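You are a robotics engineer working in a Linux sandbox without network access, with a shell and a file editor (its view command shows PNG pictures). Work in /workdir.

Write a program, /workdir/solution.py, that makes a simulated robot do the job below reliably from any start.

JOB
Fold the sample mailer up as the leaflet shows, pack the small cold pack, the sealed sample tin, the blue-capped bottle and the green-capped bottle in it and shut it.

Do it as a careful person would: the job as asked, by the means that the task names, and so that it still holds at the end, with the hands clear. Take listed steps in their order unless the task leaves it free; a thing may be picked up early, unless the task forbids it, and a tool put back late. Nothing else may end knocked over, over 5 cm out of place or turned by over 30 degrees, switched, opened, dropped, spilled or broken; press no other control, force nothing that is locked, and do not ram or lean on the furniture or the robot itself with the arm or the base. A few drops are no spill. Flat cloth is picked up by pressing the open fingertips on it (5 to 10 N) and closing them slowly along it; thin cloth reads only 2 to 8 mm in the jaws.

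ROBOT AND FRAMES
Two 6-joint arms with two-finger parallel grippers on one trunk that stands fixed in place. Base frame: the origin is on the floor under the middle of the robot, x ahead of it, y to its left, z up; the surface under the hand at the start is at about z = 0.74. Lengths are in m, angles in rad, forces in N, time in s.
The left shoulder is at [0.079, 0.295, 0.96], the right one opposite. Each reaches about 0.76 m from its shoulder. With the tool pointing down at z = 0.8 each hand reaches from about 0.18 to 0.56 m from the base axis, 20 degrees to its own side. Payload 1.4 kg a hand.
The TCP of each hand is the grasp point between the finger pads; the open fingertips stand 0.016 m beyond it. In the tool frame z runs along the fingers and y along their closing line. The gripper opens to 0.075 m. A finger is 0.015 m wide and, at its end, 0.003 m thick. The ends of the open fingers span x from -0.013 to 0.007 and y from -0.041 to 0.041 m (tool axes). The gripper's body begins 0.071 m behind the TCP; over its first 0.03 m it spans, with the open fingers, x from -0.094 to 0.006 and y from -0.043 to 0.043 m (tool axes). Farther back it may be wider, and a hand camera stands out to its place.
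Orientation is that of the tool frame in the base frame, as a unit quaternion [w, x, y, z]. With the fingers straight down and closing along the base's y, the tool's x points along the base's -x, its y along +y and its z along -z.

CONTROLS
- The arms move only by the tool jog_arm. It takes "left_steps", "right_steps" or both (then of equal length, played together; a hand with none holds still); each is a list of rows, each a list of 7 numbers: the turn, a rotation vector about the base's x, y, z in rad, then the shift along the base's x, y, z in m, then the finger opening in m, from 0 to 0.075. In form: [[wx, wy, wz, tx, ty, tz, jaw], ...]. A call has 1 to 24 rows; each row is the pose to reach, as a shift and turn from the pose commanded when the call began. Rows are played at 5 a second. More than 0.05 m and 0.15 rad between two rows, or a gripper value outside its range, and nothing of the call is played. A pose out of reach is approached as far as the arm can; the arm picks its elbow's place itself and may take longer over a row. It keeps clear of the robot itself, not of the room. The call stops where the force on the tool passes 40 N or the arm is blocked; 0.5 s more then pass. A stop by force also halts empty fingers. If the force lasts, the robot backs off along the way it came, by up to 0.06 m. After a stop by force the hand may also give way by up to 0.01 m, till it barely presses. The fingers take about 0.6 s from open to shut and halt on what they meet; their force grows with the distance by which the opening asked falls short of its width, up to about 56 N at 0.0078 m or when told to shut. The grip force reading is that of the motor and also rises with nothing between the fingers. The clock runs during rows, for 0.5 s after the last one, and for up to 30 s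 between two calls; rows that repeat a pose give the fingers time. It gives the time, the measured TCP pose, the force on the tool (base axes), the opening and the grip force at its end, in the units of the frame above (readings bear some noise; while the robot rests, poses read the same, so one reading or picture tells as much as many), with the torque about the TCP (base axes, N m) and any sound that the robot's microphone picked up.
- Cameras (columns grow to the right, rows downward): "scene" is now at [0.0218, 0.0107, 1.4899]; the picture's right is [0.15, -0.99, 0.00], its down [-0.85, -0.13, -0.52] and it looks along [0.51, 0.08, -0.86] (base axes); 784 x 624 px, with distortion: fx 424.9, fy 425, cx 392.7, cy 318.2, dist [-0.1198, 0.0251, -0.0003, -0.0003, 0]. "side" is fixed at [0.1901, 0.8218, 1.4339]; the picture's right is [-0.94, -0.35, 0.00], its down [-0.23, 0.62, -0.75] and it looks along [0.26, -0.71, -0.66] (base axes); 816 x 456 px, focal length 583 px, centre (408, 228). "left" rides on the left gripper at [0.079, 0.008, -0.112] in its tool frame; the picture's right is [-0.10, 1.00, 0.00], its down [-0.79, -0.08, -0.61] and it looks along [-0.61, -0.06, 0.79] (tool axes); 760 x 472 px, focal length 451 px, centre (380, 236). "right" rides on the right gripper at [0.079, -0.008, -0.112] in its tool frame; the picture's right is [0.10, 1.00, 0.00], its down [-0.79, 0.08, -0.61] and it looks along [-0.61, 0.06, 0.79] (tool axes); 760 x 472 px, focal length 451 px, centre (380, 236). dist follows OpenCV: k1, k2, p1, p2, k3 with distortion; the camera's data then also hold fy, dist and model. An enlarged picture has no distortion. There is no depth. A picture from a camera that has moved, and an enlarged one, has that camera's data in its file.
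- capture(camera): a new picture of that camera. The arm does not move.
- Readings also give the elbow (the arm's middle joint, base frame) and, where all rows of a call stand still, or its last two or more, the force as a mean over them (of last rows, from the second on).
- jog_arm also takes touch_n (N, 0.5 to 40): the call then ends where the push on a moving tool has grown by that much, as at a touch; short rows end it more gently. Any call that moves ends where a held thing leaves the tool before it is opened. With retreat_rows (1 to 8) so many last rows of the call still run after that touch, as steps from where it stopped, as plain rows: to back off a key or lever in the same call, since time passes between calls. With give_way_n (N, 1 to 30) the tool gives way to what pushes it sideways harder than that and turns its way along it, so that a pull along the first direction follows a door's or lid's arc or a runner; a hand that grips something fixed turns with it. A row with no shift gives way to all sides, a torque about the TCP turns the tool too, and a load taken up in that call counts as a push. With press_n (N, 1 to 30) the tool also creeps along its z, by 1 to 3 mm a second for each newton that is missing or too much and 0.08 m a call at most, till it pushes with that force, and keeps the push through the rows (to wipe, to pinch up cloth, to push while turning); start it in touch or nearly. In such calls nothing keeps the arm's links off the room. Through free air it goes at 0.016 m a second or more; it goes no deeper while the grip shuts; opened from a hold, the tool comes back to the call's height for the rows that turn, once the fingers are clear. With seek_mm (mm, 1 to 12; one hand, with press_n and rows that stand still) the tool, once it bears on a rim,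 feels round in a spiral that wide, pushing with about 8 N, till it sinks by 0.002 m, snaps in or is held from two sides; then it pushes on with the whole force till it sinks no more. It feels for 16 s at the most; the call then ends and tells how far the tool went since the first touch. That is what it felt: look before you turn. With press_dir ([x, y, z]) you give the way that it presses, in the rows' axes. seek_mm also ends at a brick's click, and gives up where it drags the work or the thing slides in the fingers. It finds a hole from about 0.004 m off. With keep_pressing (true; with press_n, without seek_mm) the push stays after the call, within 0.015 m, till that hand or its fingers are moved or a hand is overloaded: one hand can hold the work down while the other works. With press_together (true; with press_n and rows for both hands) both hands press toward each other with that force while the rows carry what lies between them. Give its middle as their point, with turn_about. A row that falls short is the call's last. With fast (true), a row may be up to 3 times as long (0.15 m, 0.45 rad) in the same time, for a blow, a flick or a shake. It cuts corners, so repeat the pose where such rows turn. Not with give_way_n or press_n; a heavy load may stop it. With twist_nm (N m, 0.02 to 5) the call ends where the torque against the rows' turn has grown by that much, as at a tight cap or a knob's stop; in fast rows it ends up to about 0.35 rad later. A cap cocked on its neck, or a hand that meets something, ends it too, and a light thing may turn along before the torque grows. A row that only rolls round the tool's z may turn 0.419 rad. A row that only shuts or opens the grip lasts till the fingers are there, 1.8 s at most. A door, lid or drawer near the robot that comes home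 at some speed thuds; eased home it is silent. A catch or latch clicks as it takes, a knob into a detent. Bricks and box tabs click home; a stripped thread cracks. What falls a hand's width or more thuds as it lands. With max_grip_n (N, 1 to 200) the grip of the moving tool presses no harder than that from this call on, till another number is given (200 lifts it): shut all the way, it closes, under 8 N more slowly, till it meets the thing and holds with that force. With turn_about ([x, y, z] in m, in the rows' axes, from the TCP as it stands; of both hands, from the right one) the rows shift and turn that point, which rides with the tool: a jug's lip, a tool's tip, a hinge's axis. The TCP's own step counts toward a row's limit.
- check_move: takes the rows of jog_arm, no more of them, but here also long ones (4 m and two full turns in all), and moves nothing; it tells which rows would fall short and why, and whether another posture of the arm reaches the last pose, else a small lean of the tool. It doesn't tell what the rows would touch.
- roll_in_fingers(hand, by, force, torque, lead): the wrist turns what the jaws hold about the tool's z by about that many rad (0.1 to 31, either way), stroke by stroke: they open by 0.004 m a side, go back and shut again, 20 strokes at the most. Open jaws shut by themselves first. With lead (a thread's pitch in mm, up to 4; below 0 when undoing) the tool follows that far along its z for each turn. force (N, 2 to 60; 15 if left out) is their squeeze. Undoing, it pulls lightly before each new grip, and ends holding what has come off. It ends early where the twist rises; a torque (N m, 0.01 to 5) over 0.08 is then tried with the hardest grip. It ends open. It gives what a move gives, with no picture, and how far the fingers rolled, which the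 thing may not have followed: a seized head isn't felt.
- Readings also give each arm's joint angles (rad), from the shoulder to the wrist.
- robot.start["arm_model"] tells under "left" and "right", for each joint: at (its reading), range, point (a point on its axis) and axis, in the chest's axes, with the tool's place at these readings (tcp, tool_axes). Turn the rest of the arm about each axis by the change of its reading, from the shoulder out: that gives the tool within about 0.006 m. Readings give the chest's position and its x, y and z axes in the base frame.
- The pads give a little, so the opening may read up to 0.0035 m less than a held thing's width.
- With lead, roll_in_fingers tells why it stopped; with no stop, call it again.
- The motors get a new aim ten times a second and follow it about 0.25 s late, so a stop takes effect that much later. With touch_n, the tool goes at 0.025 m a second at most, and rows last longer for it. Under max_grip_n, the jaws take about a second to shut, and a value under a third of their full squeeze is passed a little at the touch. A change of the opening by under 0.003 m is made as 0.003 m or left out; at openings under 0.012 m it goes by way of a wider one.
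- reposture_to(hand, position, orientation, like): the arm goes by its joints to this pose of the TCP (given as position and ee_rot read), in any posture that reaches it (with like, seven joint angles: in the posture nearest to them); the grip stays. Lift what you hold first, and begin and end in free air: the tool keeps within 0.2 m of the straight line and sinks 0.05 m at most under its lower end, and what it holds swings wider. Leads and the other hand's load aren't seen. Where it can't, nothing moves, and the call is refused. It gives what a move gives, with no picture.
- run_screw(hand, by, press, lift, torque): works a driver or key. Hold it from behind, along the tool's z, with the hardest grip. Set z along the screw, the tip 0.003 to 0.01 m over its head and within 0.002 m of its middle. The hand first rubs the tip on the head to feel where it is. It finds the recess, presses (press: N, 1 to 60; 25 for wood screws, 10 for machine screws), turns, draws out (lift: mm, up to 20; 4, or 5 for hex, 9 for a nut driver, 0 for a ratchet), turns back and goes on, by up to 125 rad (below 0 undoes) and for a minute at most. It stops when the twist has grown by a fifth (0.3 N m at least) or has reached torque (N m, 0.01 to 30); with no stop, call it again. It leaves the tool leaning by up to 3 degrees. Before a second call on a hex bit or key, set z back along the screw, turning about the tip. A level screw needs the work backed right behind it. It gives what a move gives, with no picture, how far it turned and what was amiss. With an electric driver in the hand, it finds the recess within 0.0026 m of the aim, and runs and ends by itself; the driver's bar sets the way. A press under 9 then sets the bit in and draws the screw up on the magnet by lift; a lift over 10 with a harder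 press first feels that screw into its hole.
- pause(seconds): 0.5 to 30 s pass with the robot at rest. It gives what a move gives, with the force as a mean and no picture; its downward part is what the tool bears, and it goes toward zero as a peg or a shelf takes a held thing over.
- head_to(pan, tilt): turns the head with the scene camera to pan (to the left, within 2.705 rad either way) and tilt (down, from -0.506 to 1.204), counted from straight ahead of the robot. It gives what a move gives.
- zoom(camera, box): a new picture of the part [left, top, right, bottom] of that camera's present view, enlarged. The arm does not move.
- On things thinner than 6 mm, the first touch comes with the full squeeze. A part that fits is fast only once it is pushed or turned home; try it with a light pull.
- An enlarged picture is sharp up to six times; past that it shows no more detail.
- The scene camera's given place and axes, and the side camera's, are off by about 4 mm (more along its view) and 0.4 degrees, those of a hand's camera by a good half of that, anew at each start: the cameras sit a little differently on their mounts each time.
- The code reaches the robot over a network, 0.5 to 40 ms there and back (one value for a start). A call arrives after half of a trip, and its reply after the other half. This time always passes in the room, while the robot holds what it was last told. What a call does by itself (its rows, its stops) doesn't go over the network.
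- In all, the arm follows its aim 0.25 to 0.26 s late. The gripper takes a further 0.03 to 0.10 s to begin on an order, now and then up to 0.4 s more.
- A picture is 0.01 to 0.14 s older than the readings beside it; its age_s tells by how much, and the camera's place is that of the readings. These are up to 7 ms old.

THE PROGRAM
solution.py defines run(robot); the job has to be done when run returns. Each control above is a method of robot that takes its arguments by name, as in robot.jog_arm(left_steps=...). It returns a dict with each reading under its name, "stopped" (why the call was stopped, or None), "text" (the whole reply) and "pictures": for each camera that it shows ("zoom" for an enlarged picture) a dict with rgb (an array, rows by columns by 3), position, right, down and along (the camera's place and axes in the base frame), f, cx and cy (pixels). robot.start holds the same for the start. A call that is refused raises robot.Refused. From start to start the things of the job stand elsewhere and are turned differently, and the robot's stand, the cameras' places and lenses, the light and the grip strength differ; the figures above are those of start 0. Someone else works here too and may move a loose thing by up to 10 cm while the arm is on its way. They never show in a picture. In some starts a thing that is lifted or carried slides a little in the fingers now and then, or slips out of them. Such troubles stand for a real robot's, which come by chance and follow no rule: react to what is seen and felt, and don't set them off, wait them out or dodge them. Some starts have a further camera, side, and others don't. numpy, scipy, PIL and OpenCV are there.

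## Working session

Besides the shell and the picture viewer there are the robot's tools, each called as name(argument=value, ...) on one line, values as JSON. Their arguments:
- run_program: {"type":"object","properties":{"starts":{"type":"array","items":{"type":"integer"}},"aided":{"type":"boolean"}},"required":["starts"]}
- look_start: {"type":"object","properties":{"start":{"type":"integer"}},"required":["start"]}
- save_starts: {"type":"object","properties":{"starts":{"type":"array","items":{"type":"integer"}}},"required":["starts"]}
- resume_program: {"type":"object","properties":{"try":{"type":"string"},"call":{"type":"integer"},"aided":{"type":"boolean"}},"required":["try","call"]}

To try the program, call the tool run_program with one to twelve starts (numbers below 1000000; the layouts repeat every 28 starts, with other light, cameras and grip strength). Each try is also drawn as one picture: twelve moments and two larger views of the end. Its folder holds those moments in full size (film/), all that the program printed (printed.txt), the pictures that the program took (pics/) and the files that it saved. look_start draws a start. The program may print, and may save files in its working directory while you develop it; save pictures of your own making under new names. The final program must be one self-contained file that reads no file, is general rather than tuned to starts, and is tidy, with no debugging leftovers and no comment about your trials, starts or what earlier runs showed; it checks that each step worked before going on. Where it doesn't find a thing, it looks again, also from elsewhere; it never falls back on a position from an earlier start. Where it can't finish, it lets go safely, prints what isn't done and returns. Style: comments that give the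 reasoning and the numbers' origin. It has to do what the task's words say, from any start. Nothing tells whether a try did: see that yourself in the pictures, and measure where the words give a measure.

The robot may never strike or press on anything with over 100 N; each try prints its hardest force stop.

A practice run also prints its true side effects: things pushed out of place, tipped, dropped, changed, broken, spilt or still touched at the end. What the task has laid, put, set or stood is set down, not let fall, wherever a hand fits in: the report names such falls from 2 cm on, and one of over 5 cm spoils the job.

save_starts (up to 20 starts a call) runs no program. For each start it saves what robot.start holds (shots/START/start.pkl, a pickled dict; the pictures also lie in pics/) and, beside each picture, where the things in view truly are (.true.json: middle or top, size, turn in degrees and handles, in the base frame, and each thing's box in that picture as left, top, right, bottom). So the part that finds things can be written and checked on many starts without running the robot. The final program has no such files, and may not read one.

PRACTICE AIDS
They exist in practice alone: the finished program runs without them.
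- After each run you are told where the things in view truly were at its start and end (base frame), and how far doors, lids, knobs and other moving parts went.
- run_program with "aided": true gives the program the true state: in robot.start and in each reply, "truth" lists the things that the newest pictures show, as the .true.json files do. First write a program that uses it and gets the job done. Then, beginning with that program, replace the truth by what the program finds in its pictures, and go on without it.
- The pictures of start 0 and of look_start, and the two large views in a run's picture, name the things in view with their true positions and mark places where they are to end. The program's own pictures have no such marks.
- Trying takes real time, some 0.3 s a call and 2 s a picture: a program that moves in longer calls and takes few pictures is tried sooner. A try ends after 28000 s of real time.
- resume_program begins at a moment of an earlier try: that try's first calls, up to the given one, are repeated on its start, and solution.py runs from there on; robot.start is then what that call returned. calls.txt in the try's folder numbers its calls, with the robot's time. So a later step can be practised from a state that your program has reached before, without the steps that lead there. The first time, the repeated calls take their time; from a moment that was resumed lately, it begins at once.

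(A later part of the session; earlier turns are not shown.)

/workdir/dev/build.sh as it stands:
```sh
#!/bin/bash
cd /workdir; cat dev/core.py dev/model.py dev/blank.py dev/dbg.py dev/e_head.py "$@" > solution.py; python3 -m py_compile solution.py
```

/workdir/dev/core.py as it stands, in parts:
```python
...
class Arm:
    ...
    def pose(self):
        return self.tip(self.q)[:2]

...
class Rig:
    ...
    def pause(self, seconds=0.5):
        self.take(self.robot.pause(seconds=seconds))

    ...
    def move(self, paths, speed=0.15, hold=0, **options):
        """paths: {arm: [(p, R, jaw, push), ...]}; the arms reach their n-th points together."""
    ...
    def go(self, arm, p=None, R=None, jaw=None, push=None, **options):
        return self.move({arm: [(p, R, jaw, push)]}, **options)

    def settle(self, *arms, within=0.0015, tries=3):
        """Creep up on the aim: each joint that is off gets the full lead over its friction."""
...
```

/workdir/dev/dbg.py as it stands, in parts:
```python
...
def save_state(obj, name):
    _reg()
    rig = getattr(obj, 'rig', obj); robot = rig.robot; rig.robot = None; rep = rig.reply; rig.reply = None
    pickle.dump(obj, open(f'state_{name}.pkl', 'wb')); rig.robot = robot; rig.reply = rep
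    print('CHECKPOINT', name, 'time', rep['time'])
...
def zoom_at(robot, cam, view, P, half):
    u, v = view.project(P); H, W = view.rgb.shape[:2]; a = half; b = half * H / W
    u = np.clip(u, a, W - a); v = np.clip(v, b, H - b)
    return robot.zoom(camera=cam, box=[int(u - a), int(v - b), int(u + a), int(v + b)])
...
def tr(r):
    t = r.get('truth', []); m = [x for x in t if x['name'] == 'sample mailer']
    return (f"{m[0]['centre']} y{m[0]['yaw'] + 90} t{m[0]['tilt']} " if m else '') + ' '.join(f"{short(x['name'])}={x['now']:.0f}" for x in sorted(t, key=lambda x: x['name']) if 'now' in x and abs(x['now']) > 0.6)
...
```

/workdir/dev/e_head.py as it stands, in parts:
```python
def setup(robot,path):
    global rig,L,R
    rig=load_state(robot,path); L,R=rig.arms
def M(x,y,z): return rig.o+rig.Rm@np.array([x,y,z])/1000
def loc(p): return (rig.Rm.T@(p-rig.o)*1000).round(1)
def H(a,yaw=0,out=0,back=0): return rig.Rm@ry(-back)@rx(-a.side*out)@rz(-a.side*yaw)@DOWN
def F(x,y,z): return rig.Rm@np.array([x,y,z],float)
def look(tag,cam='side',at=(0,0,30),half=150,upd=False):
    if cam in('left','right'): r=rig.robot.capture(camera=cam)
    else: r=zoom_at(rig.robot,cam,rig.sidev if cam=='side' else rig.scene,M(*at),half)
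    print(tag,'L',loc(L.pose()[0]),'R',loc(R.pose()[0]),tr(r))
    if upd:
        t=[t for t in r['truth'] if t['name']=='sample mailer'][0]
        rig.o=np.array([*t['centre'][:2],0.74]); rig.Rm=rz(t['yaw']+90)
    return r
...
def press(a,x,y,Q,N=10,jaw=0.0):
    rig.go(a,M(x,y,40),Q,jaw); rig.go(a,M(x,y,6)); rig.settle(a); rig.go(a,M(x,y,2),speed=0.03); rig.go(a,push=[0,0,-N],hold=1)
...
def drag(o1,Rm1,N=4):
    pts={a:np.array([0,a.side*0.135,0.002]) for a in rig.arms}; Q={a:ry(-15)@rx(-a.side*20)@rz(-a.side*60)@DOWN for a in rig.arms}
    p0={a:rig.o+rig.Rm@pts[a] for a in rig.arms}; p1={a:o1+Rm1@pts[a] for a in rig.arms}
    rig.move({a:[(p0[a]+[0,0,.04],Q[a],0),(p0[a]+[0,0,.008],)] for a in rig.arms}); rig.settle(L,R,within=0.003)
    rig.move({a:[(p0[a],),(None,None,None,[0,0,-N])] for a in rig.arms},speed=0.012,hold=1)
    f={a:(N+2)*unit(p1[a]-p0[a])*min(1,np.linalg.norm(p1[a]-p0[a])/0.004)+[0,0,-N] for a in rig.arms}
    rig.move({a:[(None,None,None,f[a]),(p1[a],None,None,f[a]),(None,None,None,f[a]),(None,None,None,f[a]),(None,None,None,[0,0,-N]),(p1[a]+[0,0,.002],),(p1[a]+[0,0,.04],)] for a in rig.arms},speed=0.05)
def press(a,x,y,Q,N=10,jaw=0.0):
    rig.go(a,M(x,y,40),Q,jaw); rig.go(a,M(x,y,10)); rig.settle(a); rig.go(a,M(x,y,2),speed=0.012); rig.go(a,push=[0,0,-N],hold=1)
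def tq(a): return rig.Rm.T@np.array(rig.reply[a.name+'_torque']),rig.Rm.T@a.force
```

resume_program(try="runs/014_start0", call=80, aided=true)

```text
start 0: the program ran to its end; ended at 119 s after 13 calls; force stops 0; side effects: ml box is still touched; picture: runs/021_start0/film.png
truly, at the start (base frame, m): sample mailer middle [0.434, 0.024, 0.741], turned -102.0 degrees; small cold pack middle [0.553, -0.292, 0.749], turned -42.0 degrees; sample mailer inside top [0.438, 0.023, 0.743], turned -102.0 degrees; sealed sample tin middle [0.346, -0.294, 0.751], turned 144.0 degrees; blue-capped bottle middle [0.389, 0.423, 0.753], turned -12.0 degrees; green-capped bottle middle [0.626, 0.329, 0.753], turned -111.0 degrees; sample mailer right front ear middle [0.324, -0.079, 0.741], turned to -0.0 degrees (shut 90.0, open 0.0); sample mailer left front ear middle [0.377, 0.163, 0.741], turned to -0.0 degrees (shut 90.0, open 0.0); sample mailer right outer wall middle [0.405, -0.109, 0.741], turned to -0.0 degrees (shut 90.0, open 0.0); sample mailer right wall top middle [0.397, -0.144, 0.741], turned to 0.0 degrees (shut 90.0, open 0.0); sample mailer right inner wall middle [0.39, -0.179, 0.741], turned to 0.0 degrees (shut 90.0, open 0.0); sample mailer front wall middle [0.35, 0.042, 0.741], turned to 0.0 degrees (shut 90.0, open 0.0); sample mailer left wall top middle [0.47, 0.192, 0.741], turned to 0.0 degrees (shut 90.0, open 0.0); sample mailer left outer wall middle [0.463, 0.157, 0.741], turned to -0.0 degrees (shut 90.0, open 0.0); sample mailer left inner wall middle [0.478, 0.226, 0.741], turned to 0.0 degrees (shut 90.0, open 0.0); sample mailer right back ear middle [0.49, -0.115, 0.741], turned to 0.0 degrees (shut 90.0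, open 0.0)
truly, at the end (base frame, m): sample mailer middle [0.379, 0.003, 0.741], turned -92.0 degrees; small cold pack middle [0.553, -0.292, 0.749], turned -42.0 degrees; sample mailer inside top [0.383, 0.003, 0.743], turned -92.0 degrees; sealed sample tin middle [0.346, -0.294, 0.751], turned 144.0 degrees; blue-capped bottle middle [0.389, 0.423, 0.753], turned -12.0 degrees; green-capped bottle middle [0.626, 0.329, 0.753], turned -111.0 degrees; sample mailer left front ear middle [0.299, 0.13, 0.742], turned to 0.1 degrees (shut 90.0, open 0.0); sample mailer right outer wall middle [0.374, -0.133, 0.741], turned to 0.0 degrees (shut 90.0, open 0.0); sample mailer front wall middle [0.293, 0.006, 0.742], turned to 0.2 degrees (shut 90.0, open 0.0); sample mailer right front ear middle [0.29, -0.118, 0.742], turned to 0.0 degrees (shut 90.0, open 0.0); sample mailer right wall top middle [0.373, -0.169, 0.742], turned to 0.3 degrees (shut 90.0, open 0.0); sample mailer right back ear middle [0.46, -0.124, 0.742], turned to 0.0 degrees (shut 90.0, open 0.0); sample mailer back wall middle [0.466, 0.0, 0.741], turned to 0.0 degrees (shut 90.0, open 0.0); sample mailer left outer wall middle [0.384, 0.139, 0.741], turned to 0.0 degrees (shut 90.0, open 0.0); sample mailer right inner wall middle [0.372, -0.204, 0.742], turned to 0.0 degrees (shut 90.0, open 0.0); sample mailer left wall top middle [0.385, 0.175, 0.742], turned to 0.3 degrees (shut 90.0, open 0.0)
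truly, parts that move: sample mailer right front ear turns from 90 (shut) to 0 (open) degrees: -0 at the start, -0 to -0 on the way, 0 at the end; sample mailer left front ear turns from 90 (shut) to 0 (open) degrees: -0 at the start, -0 to 0.1 on the way, 0.1 at the end; sample mailer right outer wall turns from 90 (shut) to 0 (open) degrees: -0 at the start, -0 to 0.1 on the way, 0 at the end; sample mailer right wall top turns from 90 (shut) to 0 (open) degrees: 0 at the start, 0 to 0.4 on the way, 0.3 at the end; sample mailer right inner wall turns from 90 (shut) to 0 (open) degrees: 0 at the start, 0 to 0 on the way, 0 at the end; sample mailer front wall turns from 90 (shut) to 0 (open) degrees: 0 at the start, 0 to 0.2 on the way, 0.2 at the end; sample mailer left wall top turns from 90 (shut) to 0 (open) degrees: 0 at the start, 0 to 0.3 on the way, 0.3 at the end; sample mailer left outer wall turns from 90 (shut) to 0 (open) degrees: -0 at the start, -0 to -0 on the way, 0 at the end
dragged L [-61.8 110.4  43.1] R [  -6.2 -150.7   42.6] [0.376, 0.001, 0.741] y-2.0 t0 
  reply: left hand out of reach, approached as far as the arm can: row 5 (row 5: the arm would meet the robot's body; short by 0.005 m and 0.0 rad)
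  stopped: [(array([ 1.08,  0.37,  2.65, -0.36,  1.92, -0.73]), array([-0.2,  1.4,  2.6]))]
FAILED the arm was stopped
```

```bash
cd /workdir
cat >> dev/e_head.py <<'E'
def peeks(*names):
    r=zoom_at(rig.robot,'side',rig.sidev,M(0,120,40),120); return r
def sidelift(a,f=5,upto=45,log=False):
    s=a.side; jaw=0.04; Q=H(a,0,13,0); n=F(0,s,0)
    oy=np.array([0,np.sign(Q[:,1]@n)*jaw/2,0]); off=Q@oy
    P=lambda r,z: M(0,s*(103.3+r),z)-off
    rig.go(a,P(146,40),Q,jaw); rig.go(a,P(142,8)); rig.settle(a)
    rig.go(a,P(141,-1),speed=0.01,hold=1)
    rig.move({a:[(P(135,-1),None,None,-2*n+[0,0,-2]),(P(133,-1),None,None,-f*n+[0,0,-2]),(P(132,-1),None,None,-f*n)]},speed=0.01,hold=1)
    rig.go(a,P(131,12),push=-f*n,speed=0.015)
    rig.move({a:[(P(132*np.cos(t),132*np.sin(t)),None,None,-f*n*(1-t)) for t in np.radians(np.arange(10,upto+1,5))]},speed=0.03)
    return P
E
cat > dev/x.py <<'E'
@guard
def run(robot):
    setup(robot,'/workdir/runs/014_start0/state_drag.pkl')
    drag(np.array([0.42,-0.01,0.74]),np.eye(3)); look('dragged','scene',half=200,upd=True)
    rig.go(L,M(0,220,60)); save_state(rig,'sq')
    press(R,0,-65,H(R,90,35,8),15)
    P=sidelift(L); look('lift',at=(0,150,40),half=120); print(tq(L))
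    rig.go(L,P(125,100)); rig.go(L,P(165,90),jaw=0); look('rel',at=(0,150,40),half=120,upd=True)
    Q=H(L,0,55,0)
    rig.go(L,M(0,265,25),Q); 
    W=lambda th,r=52: M(0,103.3+r*np.cos(np.radians(th))+5*np.sin(np.radians(th)),1.5+r*np.sin(np.radians(th))-5*np.cos(np.radians(th)))
    rig.go(L,M(0,215,14),speed=0.05); now=30
    for th,wait in ((60,0),(75,0),(90,0),(90,10),(105,0),(120,0),(135,0)):
        rig.move({L:[(W(t),H(L,0,55 if t<70 else 40,0),0,F(0,-3*np.sin(np.radians(t)),3*np.cos(np.radians(t)))) for t in np.arange(now,th+1,5)]},speed=0.05,hold=3); t1=tq(L)[1]
        if wait: rig.pause(wait)
        a1=tr(peeks())[22:]; p=loc(L.pose()[0])
        now=max(th-45,40); rig.move({L:[(W(t),) for t in np.arange(th,now-1,-5)]},speed=0.05)
        a2=tr(peeks())[22:]; rig.pause(3); a3=tr(peeks())[22:]; print('==',th,wait,p,t1,a1,'|',a2,'|',a3)
E
dev/build.sh dev/x.py
```

```text
(no output)
```

resume_program(try="runs/014_start0", call=80, aided=true)

```text
start 0: the program ran to its end; ended at 214 s after 66 calls; force stops 0; side effects: ml box is still touched; picture: runs/022_start0/film.png
truly, at the start (base frame, m): sample mailer middle [0.434, 0.024, 0.741], turned -102.0 degrees; small cold pack middle [0.553, -0.292, 0.749], turned -42.0 degrees; sample mailer inside top [0.438, 0.023, 0.743], turned -102.0 degrees; sealed sample tin middle [0.346, -0.294, 0.751], turned 144.0 degrees; blue-capped bottle middle [0.389, 0.423, 0.753], turned -12.0 degrees; green-capped bottle middle [0.626, 0.329, 0.753], turned -111.0 degrees; sample mailer right front ear middle [0.324, -0.079, 0.741], turned to -0.0 degrees (shut 90.0, open 0.0); sample mailer left front ear middle [0.377, 0.163, 0.741], turned to -0.0 degrees (shut 90.0, open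 0.0); sample mailer right outer wall middle [0.405, -0.109, 0.741], turned to -0.0 degrees (shut 90.0, open 0.0); sample mailer right wall top middle [0.397, -0.144, 0.741], turned to 0.0 degrees (shut 90.0, open 0.0); sample mailer right inner wall middle [0.39, -0.179, 0.741], turned to 0.0 degrees (shut 90.0, open 0.0); sample mailer front wall middle [0.35, 0.042, 0.741], turned to 0.0 degrees (shut 90.0, open 0.0); sample mailer left wall top middle [0.47, 0.192, 0.741], turned to 0.0 degrees (shut 90.0, open 0.0); sample mailer left outer wall middle [0.463, 0.157, 0.741], turned to -0.0 degrees (shut 90.0, open 0.0); sample mailer left inner wall middle [0.478, 0.226, 0.741], turned to 0.0 degrees (shut 90.0, open 0.0); sample mailer right back ear middle [0.49, -0.115, 0.741], turned to 0.0 degrees (shut 90.0, open 0.0)
truly, at the end (base frame, m): sample mailer middle [0.421, -0.012, 0.741], turned -88.0 degrees; sample mailer inside top [0.425, -0.012, 0.743], turned -88.0 degrees; sealed sample tin middle [0.346, -0.294, 0.751], turned 144.0 degrees; blue-capped bottle middle [0.389, 0.423, 0.753], turned -12.0 degrees; green-capped bottle middle [0.626, 0.329, 0.753], turned -111.0 degrees; sample mailer right outer wall middle [0.426, -0.148, 0.742], turned to 0.0 degrees (shut 90.0, open 0.0); sample mailer left outer wall middle [0.416, 0.124, 0.742], turned to 0.5 degrees (shut 90.0, open 0.0); sample mailer left wall top middle [0.415, 0.16, 0.742], turned to -0.6 degrees (shut 90.0, open 0.0); sample mailer right wall top middle [0.427, -0.183, 0.742], turned to 0.2 degrees (shut 90.0, open 0.0); sample mailer right back ear middle [0.511, -0.132, 0.742], turned to 0.1 degrees (shut 90.0, open 0.0); sample mailer right front ear middle [0.34, -0.139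, 0.742], turned to 0.0 degrees (shut 90.0, open 0.0); sample mailer left back ear middle [0.502, 0.115, 0.742], turned to 0.1 degrees (shut 90.0, open 0.0); sample mailer left front ear middle [0.332, 0.109, 0.742], turned to 0.1 degrees (shut 90.0, open 0.0); sample mailer left inner wall middle [0.414, 0.195, 0.742], turned to -0.3 degrees (shut 90.0, open 0.0); sample mailer back wall middle [0.508, -0.009, 0.741], turned to 0.0 degrees (shut 90.0, open 0.0); sample mailer front wall middle [0.335, -0.015, 0.742], turned to 0.2 degrees (shut 90.0, open 0.0)
truly, parts that move: sample mailer right front ear turns from 90 (shut) to 0 (open) degrees: -0 at the start, -0 to -0 on the way, 0 at the end; sample mailer left front ear turns from 90 (shut) to 0 (open) degrees: -0 at the start, -0 to 0.1 on the way, 0.1 at the end; sample mailer right outer wall turns from 90 (shut) to 0 (open) degrees: -0 at the start, -0 to 0.1 on the way, 0 at the end; sample mailer right wall top turns from 90 (shut) to 0 (open) degrees: 0 at the start, 0 to 0.2 on the way, 0.2 at the end; sample mailer right inner wall turns from 90 (shut) to 0 (open) degrees: 0 at the start, 0 to 0 on the way, -0 at the end; sample mailer front wall turns from 90 (shut) to 0 (open) degrees: 0 at the start, 0 to 0.2 on the way, 0.2 at the end; sample mailer left wall top turns from 90 (shut) to 0 (open) degrees: 0 at the start, -0.6 to 2.5 on the way, -0.6 at the end; sample mailer left outer wall turns from 90 (shut) to 0 (open) degrees: -0 at the start, -0 to 2.6 on the way, 0.5 at the end
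dragged L [-13.3 109.   43.1] R [  44.5 -153.    42.3] [0.42, -0.013, 0.742] y2.0 t0 
CHECKPOINT sq time 109.2
lift L [  2.3 172.8  96.9] R [  0.5 -66.3   3.5] [0.421, -0.012, 0.741] y2.0 t0 
(array([-0.0307, -0.0189, -0.05  ]), array([ 2.9017, -0.0013, -1.5   ]))
rel L [ -0.1 247.8  94.7] R [  0.3 -66.    3.6] [0.421, -0.012, 0.741] y2.0 t0 
== 60 0 [ -1.5 124.   54. ] [ 2.2231  0.6228 -1.5   ]  y2.0 t0  |  y2.0 t0  |  y2.0 t0 
== 75 0 [  2.3 109.   59.1] [ 0.3928 -0.2138 -1.1   ]  y2.0 t0  |  y2.0 t0  |  y2.0 t0 
== 90 0 [-0.4 96.4 60.7] [-0.2893  0.3103 -0.9   ]  y2.0 t0  |  y2.0 t0  |  y2.0 t0 
== 90 10 [ 0.3 95.7 60.5] [-0.896   0.1313 -1.1   ]  y2.0 t0  |  y2.0 t0  |  y2.0 t0 
== 105 0 [ 1.9 83.9 59.1] [-1.8814  0.566   0.9   ]  y2.0 t0  |  y2.0 t0  |  y2.0 t0 
== 120 0 [-1.6 74.8 48.3] [-2.3881  0.3836  0.3   ]  y2.0 t0  |  y2.0 t0  |  y2.0 t0 
== 135 0 [-0.8 65.6 38.3] [-1.9499  1.4689  0.8   ]  y2.0 t0  |  y2.0 t0  |  y2.0 t0
```

```bash
cd /workdir; ls; ls dev runs; wc -l dev/*.py
```

```text
__pycache__
dev
pics
runs
shots
solution.py
start0
dev:
blank.py
build.sh
core.py
dbg.py
e_cal.py
e_head.py
geo.py
lib0.py
model.py
mont.py
off.py
pics.py
pnp.py
x.py

runs:
002_start0
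003_start0
004_start0
005_start0
005_start7
006_start0
007_start0
008_start0
009_start0
010_start0
011_start0
012_start0
013_start0
014_start0
015_start0
016_start0
017_start0
018_start0
019_start0
020_start0
021_start0
022_start0
   86 dev/blank.py
  304 dev/core.py
   25 dev/dbg.py
   15 dev/e_cal.py
   51 dev/e_head.py
   72 dev/geo.py
   74 dev/lib0.py
   37 dev/model.py
   14 dev/mont.py
   11 dev/off.py
    9 dev/pics.py
   48 dev/pnp.py
   18 dev/x.py
  764 total
```

```bash
cd /workdir; cat dev/core.py; cat dev/model.py
```

```text
import cv2
import numpy as np
from scipy.spatial.transform import Rotation

TABLE = 0.74
BOARD = 0.003
SIDE = {'left': 1, 'right': -1}
DOWN = np.diag([-1.0, 1.0, -1.0])
TIP = np.array([0.0, 0.0, 0.016])


def rot(w):
    return cv2.Rodrigues(np.asarray(w, float))[0]


def rotvec(R):
    return Rotation.from_matrix(R).as_rotvec()


def rx(deg):
    return rot([np.radians(deg), 0, 0])


def ry(deg):
    return rot([0, np.radians(deg), 0])


def rz(deg):
    return rot([0, 0, np.radians(deg)])


def from_quat(q):
    return Rotation.from_quat([q[1], q[2], q[3], q[0]]).as_matrix()


def to_quat(R):
    x, y, z, w = Rotation.from_matrix(R).as_quat()
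    return [float(w), float(x), float(y), float(z)]


def unit(v):
    v = np.asarray(v, float)
    return v / np.linalg.norm(v, axis=-1, keepdims=True)


def skew(v):
    return np.array([[0, -v[2], v[1]], [v[2], 0, -v[0]], [-v[1], v[0], 0]])


def orthonormal(M):
    u, _, v = np.linalg.svd(M)
    return u @ v


class Failed(Exception):
    """A step that can't be done."""


# ---------------------------------------------------------------- cameras

class View:
    """A picture with its camera; c is the camera's place, R its axes (right, down, along)."""

    def __init__(self, pic):
        self.rgb = pic['rgb']
        self.c = np.array(pic['position'], float)
        self.R = orthonormal(np.array([pic['right'], pic['down'], pic['along']], float).T)
        self.f = np.array([pic['f'], pic.get('fy', pic['f'])])
        self.centre = np.array([pic['cx'], pic['cy']])
        self.dist = np.array(pic['dist'] if pic.get('dist') is not None else [0.0] * 5)

    def project(self, P, c=None, R=None):
        d = (np.asarray(P) - (self.c if c is None else c)) @ (self.R if R is None else R)
        u = d[..., :2] / np.maximum(d[..., 2:], 1e-3)
        if self.dist.any():
            # The tangential terms are worth under 0.2 px and are left out.
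            r = np.minimum((u * u).sum(-1, keepdims=True), 2.5)
            u = u * (1 + r * (self.dist[0] + r * (self.dist[1] + r * self.dist[4])))
        return u * self.f + self.centre

    def on_plane(self, uv, z):
        d = u = (np.asarray(uv, float) - self.centre) / self.f
        for _ in range(8):
            r = (u * u).sum(-1, keepdims=True)
            u = d / (1 + r * (self.dist[0] + r * (self.dist[1] + r * self.dist[4])))
        ray = np.concatenate([u, np.ones_like(u[..., :1])], -1) @ self.R.T
        return self.c + ray * (z - self.c[2]) / ray[..., 2:]

    def sample(self, image, uv, border=0):
        uv = (uv - 0.5).astype(np.float32)
        return cv2.remap(image, uv[..., 0], uv[..., 1], cv2.INTER_LINEAR, borderValue=border)


# ---------------------------------------------------------------- arms

JOINTS = [0, 1, 3, 4, 5, 6]
DEAD_BAND = np.array([0.0045, 0.016, 0.010, 0.008, 0.008, 0.007])
STIFFNESS = np.array([80.0, 80.0, 80.0, 10.0, 10.0, 10.0])


class Arm:
    def __init__(self, name, start):
        m = start['arm_model'][name]
        chest = np.array(start['chest position'])
        self.name, self.side = name, SIDE[name]
        self.q0 = np.array(m['at'])[JOINTS]
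        self.limits = np.array(m['range'])[JOINTS]
        self.points = np.array(m['point'])[JOINTS] + chest
        self.axes = unit(np.array(m['axis'])[JOINTS])
        self.p0 = np.array(m['tcp']) + chest
        self.R0 = orthonormal(np.array(m['tool_axes']).T)
        # joint offsets, base shift and turn, camera shift and turn, sag of joints 2-4
        self.prior = np.array([0.03] * 6 + [0.015] * 3 + [0.008] * 3 + [0.003] * 3 + [0.005] * 3 + [0.006] * 3)
        self.cal = np.zeros(21)
        self.sights = []
        self.lag = np.zeros(6)
        self.bias = np.zeros(6)
        self.jaw = 0.075
        self.read(start)
        self.cmd = self.p_read, self.R_read
        self.q_aim = self.q.copy()
        self.aim = self.pose()

    def read(self, reply):
        self.q = np.array(reply[self.name + '_joint angles'])[JOINTS]
        self.p_read = np.array(reply[self.name + '_position'])
        self.R_read = from_quat(reply[self.name + '_ee_rot'])
        self.width = reply[self.name + '_gripper_width']
        self.force = np.array(reply[self.name + '_wrist_force'])

    def chain(self, q):
        """The TCP's pose by the maker's model, and each joint's axis and point."""
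        R, t = np.eye(3), np.zeros(3)
        axes, points = np.empty((6, 3)), np.empty((6, 3))
        for i in range(6):
            axes[i], points[i] = R @ self.axes[i], R @ self.points[i] + t
            R = R @ rot(self.axes[i] * (q[i] - self.q0[i]))
            t = points[i] - R @ self.points[i]
        return R @ self.p0 + t, R @ self.R0, axes, points

    def tip(self, q, cal=None):
        """The true pose of the shut fingertips at the readings q, and its Jacobian."""
        cal = self.cal if cal is None else cal
        p, R, axes, points = self.chain(q + cal[:6])
        hand = p + R @ [-0.04, 0, -0.11]
        p = p + R @ TIP
        J = np.r_[np.cross(axes, p - points).T, axes.T]
        reach = np.cross(axes[1], [0, 0, -1.0])
        sag = J[:, 1:4] @ (cal[18:] * -10 * ((hand - points[1:4]) @ reach))
        B = rot(cal[9:12])
        p = self.points[0] + cal[6:9] + B @ (p + sag[:3] - self.points[0])
        return p, B @ rot(sag[3:]) @ R, J

    def pose(self):
        return self.tip(self.q)[:2]

    def solve(self, p, R, q=None):
        """Joint readings that put the fingertips at p, R, and by how much they miss it."""
        q = (self.q_aim if q is None else q).copy()
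        low, high = self.limits[:, 0] + 0.06, self.limits[:, 1] - 0.06
        for _ in range(40):
            x, Q, J = self.tip(q)
            e = np.r_[p - x, 0.1 * cv2.Rodrigues(R @ Q.T)[0].ravel()]
            if np.linalg.norm(e) < 1e-4:
                break
            J[3:] *= 0.1
            g = J.T @ e
            J[:, ((q <= low) & (g < 0)) | ((q >= high) & (g > 0))] = 0
            d = np.linalg.solve(J.T @ J + 2e-5 * np.eye(6), J.T @ e)
            if np.abs(d).max() < 1e-4:
                break
            q = np.clip(q + d * min(1, 0.4 / np.abs(d).max()), low, high)
        return q, np.linalg.norm(e)

    def camera(self, mount, q, cal=None):
        cal = self.cal if cal is None else cal
        p, R, _ = self.tip(q, cal)
        return p + R @ (mount[0] + cal[12:15]), R @ rot(cal[15:18]) @ mount[1]

    def mount(self, view):
        """The hand camera's stated pose in the frame of the fingertips."""
        return self.R_read.T @ (view.c - self.p_read) - TIP, self.R_read.T @ view.R

    def calibrate(self):
        def errors(cal):
            out = []
            for q, mount, c, R, root in self.sights:
                c1, R1 = self.camera(mount, q, cal)
                out.append(root @ np.r_[c1 - c, cv2.Rodrigues(R1 @ R.T)[0].ravel()])
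            return np.array(out)
        for k in range(4):
            e = errors(self.cal)
            w = 1 / np.sqrt(1 + (e * e).sum(1) / 12) if k else np.ones(len(e))
            J = np.stack([(errors(self.cal + d) - e) / 1e-5 for d in 1e-5 * np.eye(21)], -1)
            J = (J * w[:, None, None]).reshape(-1, 21)
            self.cal -= np.linalg.solve(J.T @ J + np.diag(self.prior ** -2.0),
                                        J.T @ (e * w[:, None]).ravel() + self.cal / self.prior ** 2)
        self.q_aim = self.q.copy()
        self.aim = self.pose()
        return np.linalg.norm(errors(self.cal), axis=1)

    def command(self, p, R, force=None):
        """The pose to command so that the fingertips go to p, R and push with force."""
        q, miss = self.solve(p, R)
        if miss > 0.01:
            print('  miss', self.name, round(miss, 3), q.round(2))
        self.lag = np.clip(self.lag + 4 * (q - self.q_aim), -DEAD_BAND, DEAD_BAND)
        self.q_aim, self.aim = q, (p, R)
        q = q + self.lag + self.bias
        if force is not None:
            q = q + self.tip(self.q_aim)[2][:3].T @ force / STIFFNESS
        return self.chain(np.clip(q, self.limits[:, 0] + 0.02, self.limits[:, 1] - 0.02))[:2]


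class Rig:
    def __init__(self, robot):
        self.robot = robot
        self.reply = robot.start
        self.left, self.right = self.arms = [Arm(n, robot.start) for n in SIDE]
        self.sounds = []
        for a in self.arms:
            a.push = np.zeros(3)

    def take(self, reply):
        self.reply = reply
        for a in self.arms:
            a.read(reply)
        for line in reply['text'].split('\n'):
            if not line.startswith(('left_', 'right_', 'time', 'chest', 'head', 'left joints', 'right joints', 'stops so far')):
                print('  reply:', line)
        return reply

    def pause(self, seconds=0.5):
        self.take(self.robot.pause(seconds=seconds))

    def reposture(self, arm, p, R):
        q, _ = arm.solve(p, R)
        x, Q = arm.chain(q)[:2]
        self.take(self.robot.reposture_to(hand=arm.name, position=x.tolist(), orientation=to_quat(Q)))
        arm.cmd, arm.q_aim, arm.aim = (x, Q), q, (p, R)
        arm.lag = np.clip(q - arm.q, -DEAD_BAND, DEAD_BAND)

    def move(self, paths, speed=0.15, hold=0, **options):
        """paths: {arm: [(p, R, jaw, push), ...]}; the arms reach their n-th points together."""
        rows = {a: [] for a in paths}
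        for k in range(max(len(p) for p in paths.values())):
            legs, n = {}, 1
            for a, path in paths.items():
                p, R, jaw, push = (*path[min(k, len(path) - 1)], None, None, None)[:4]
                p0, R0 = a.aim
                p = p0 if p is None else np.asarray(p, float)
                w = np.zeros(3) if R is None else rotvec(R @ R0.T)
                push = np.zeros(3) if push is None else np.asarray(push, float)
                legs[a] = p0, p - p0, R0, w, a.jaw, a.jaw if jaw is None else jaw, a.push, push
                n = max(n, np.linalg.norm(p - p0) / (0.2 * speed), np.linalg.norm(w) / 0.11,
                        np.linalg.norm(push - a.push) / 3)
            n = int(np.ceil(n - 1e-6))
            for a, (p0, d, R0, w, j0, j1, f0, f1) in legs.items():
                for t in np.arange(1, n + 1) / n:
                    rows[a].append((*a.command(p0 + t * d, rot(t * w) @ R0, f0 + t * (f1 - f0)), j0 + t * (j1 - j0)))
                a.jaw, a.push = j1, f1
        for a in rows:
            rows[a] += rows[a][-1:] * hold
        return self.play(rows, **options)

    def play(self, rows, **options):
        fine = {a: [] for a in rows}
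        last = {a: a.cmd for a in rows}
        for k in range(len(next(iter(rows.values())))):
            d = {a: (rows[a][k][0] - last[a][0], rotvec(rows[a][k][1] @ last[a][1].T)) for a in rows}
            n = int(max(max(np.linalg.norm(t) / 0.049, np.linalg.norm(w) / 0.147) for t, w in d.values())) + 1
            for a, (t, w) in d.items():
                fine[a] += [(last[a][0] + t * i / n, rot(w * i / n) @ last[a][1], rows[a][k][2]) for i in range(1, n + 1)]
                last[a] = rows[a][k][:2]
        for k in range(0, len(next(iter(fine.values()))), 24):
            steps = {}
            for a, part in fine.items():
                part = part[k:k + 24]
                steps[a.name + '_steps'] = [[*rotvec(R @ a.cmd[1].T).tolist(), *(p - a.cmd[0]).tolist(),
                                             float(np.clip(jaw, 0, 0.075))] for p, R, jaw in part]
                a.cmd = part[-1][:2]
            reply = self.take(self.robot.jog_arm(**steps, **options))
            if reply['stopped'] or 'out of reach' in reply['text']:
                print('  stopped:', [(a.q.round(2), a.force) for a in rows])
                for a in rows:
                    a.cmd, a.q_aim, a.aim, a.push = (a.p_read, a.R_read), a.q.copy(), a.pose(), np.zeros(3)
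                raise Failed('the arm was stopped')

    def go(self, arm, p=None, R=None, jaw=None, push=None, **options):
        return self.move({arm: [(p, R, jaw, push)]}, **options)

    def settle(self, *arms, within=0.0015, tries=3):
        """Creep up on the aim: each joint that is off gets the full lead over its friction."""
        for _ in range(tries):
            off = [a for a in arms if np.linalg.norm(a.pose()[0] - a.aim[0]) > within]
            if not off:
                return
            for a in off:
                e = a.q_aim - a.q
                want = np.where(np.abs(e) > 0.0015, np.sign(e) * DEAD_BAND, a.lag)
                same = want * a.lag > 0.5 * DEAD_BAND ** 2
                a.bias = np.clip(a.bias + np.where(same, 0.8, 0.4) * e, -0.06, 0.06)
                a.lag = want
            self.move({a: [(None, None, None, a.push)] for a in off}, hold=1)

# ---------------------------------------------------------------- the mailer
def mirrored(half):
    return half + [(x, -y) for x, y in half[::-1] if y]


# name: parent, a point of the crease, the direction away from it, outline (flat blank, mm)
PANELS = {
    'base': (None, None, None, mirrored([(-54, 103.3), (54, 103.3)])),
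    'front wall': ('base', (-54, 0), (-1, 0), mirrored(
        [(-108.3, 0), (-109.8, 5.6), (-113.8, 9.6), (-119.3, 11.2), (-119.3, 100.2), (-54, 100.2)])),
    'back wall': ('base', (54, 0), (1, 0), mirrored([(54, 100.2), (118.6, 100.2)])),
    'lid': ('back wall', (118.6, 0), (1, 0), mirrored([(118.6, 91.6), (223, 91.6)])),
    'flap': ('lid', (223, 0), (1, 0), mirrored(
        [(223, 87.7), (262, 87.7), (270, 86.2), (277.6, 81.4), (282.4, 74.2), (284, 65.8)]))}
for name, s in SIDE.items():
    for part, parent, y, outline in (
            ('front ear', 'front wall', 100.2, [(-57.5, 100.2), (-117.1, 100.2), (-116, 124.8), (-101.6, 150), (-60.5, 150)]),
            ('back ear', 'back wall', 100.2, [(57.5, 100.2), (117.1, 100.2), (116, 124.8), (101.6, 150), (60.5, 150)]),
            ('outer wall', 'base', 103.3, [(-55.6, 103.3), (-55.6, 168.2), (55.6, 168.2), (55.6, 103.3)]),
            ('wall top', name + ' outer wall', 168.2, [(-52, 168.2), (-52, 175.1), (52, 175.1), (52, 168.2)]),
            ('inner wall', name + ' wall top', 175.1, [(-51.6, 175.1), (-47.8, 238), (47.8, 238), (51.6, 175.1)]),
            ('wing', 'lid', 91.6, [(121.3, 91.6), (124.3, 103), (128.3, 112), (134.2, 120.8), (142.2, 129.8), (153, 139),
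                                 (166.6, 148.3), (198.3, 148.3), (218.8, 91.6)])):
        PANELS[name + ' ' + part] = parent, (0, s * y), (0, s), [(x, s * y) for x, y in outline]


def panel_frames(angles):
    """For each panel (R, t): a point p of the flat blank lies at R p + t (mm, the mailer's frame)."""
    frames = {'base': (np.eye(3), np.zeros(3))}
    for name, (parent, point, away, _) in PANELS.items():
        if parent:
            R, t = frames[parent]
            pivot = np.array([*point, 1.5])
            Q = R @ rot(np.radians(angles.get(name, 0)) * np.array([away[1], -away[0], 0.0]))
            frames[name] = Q, R @ pivot + t - Q @ pivot
    return frames
```

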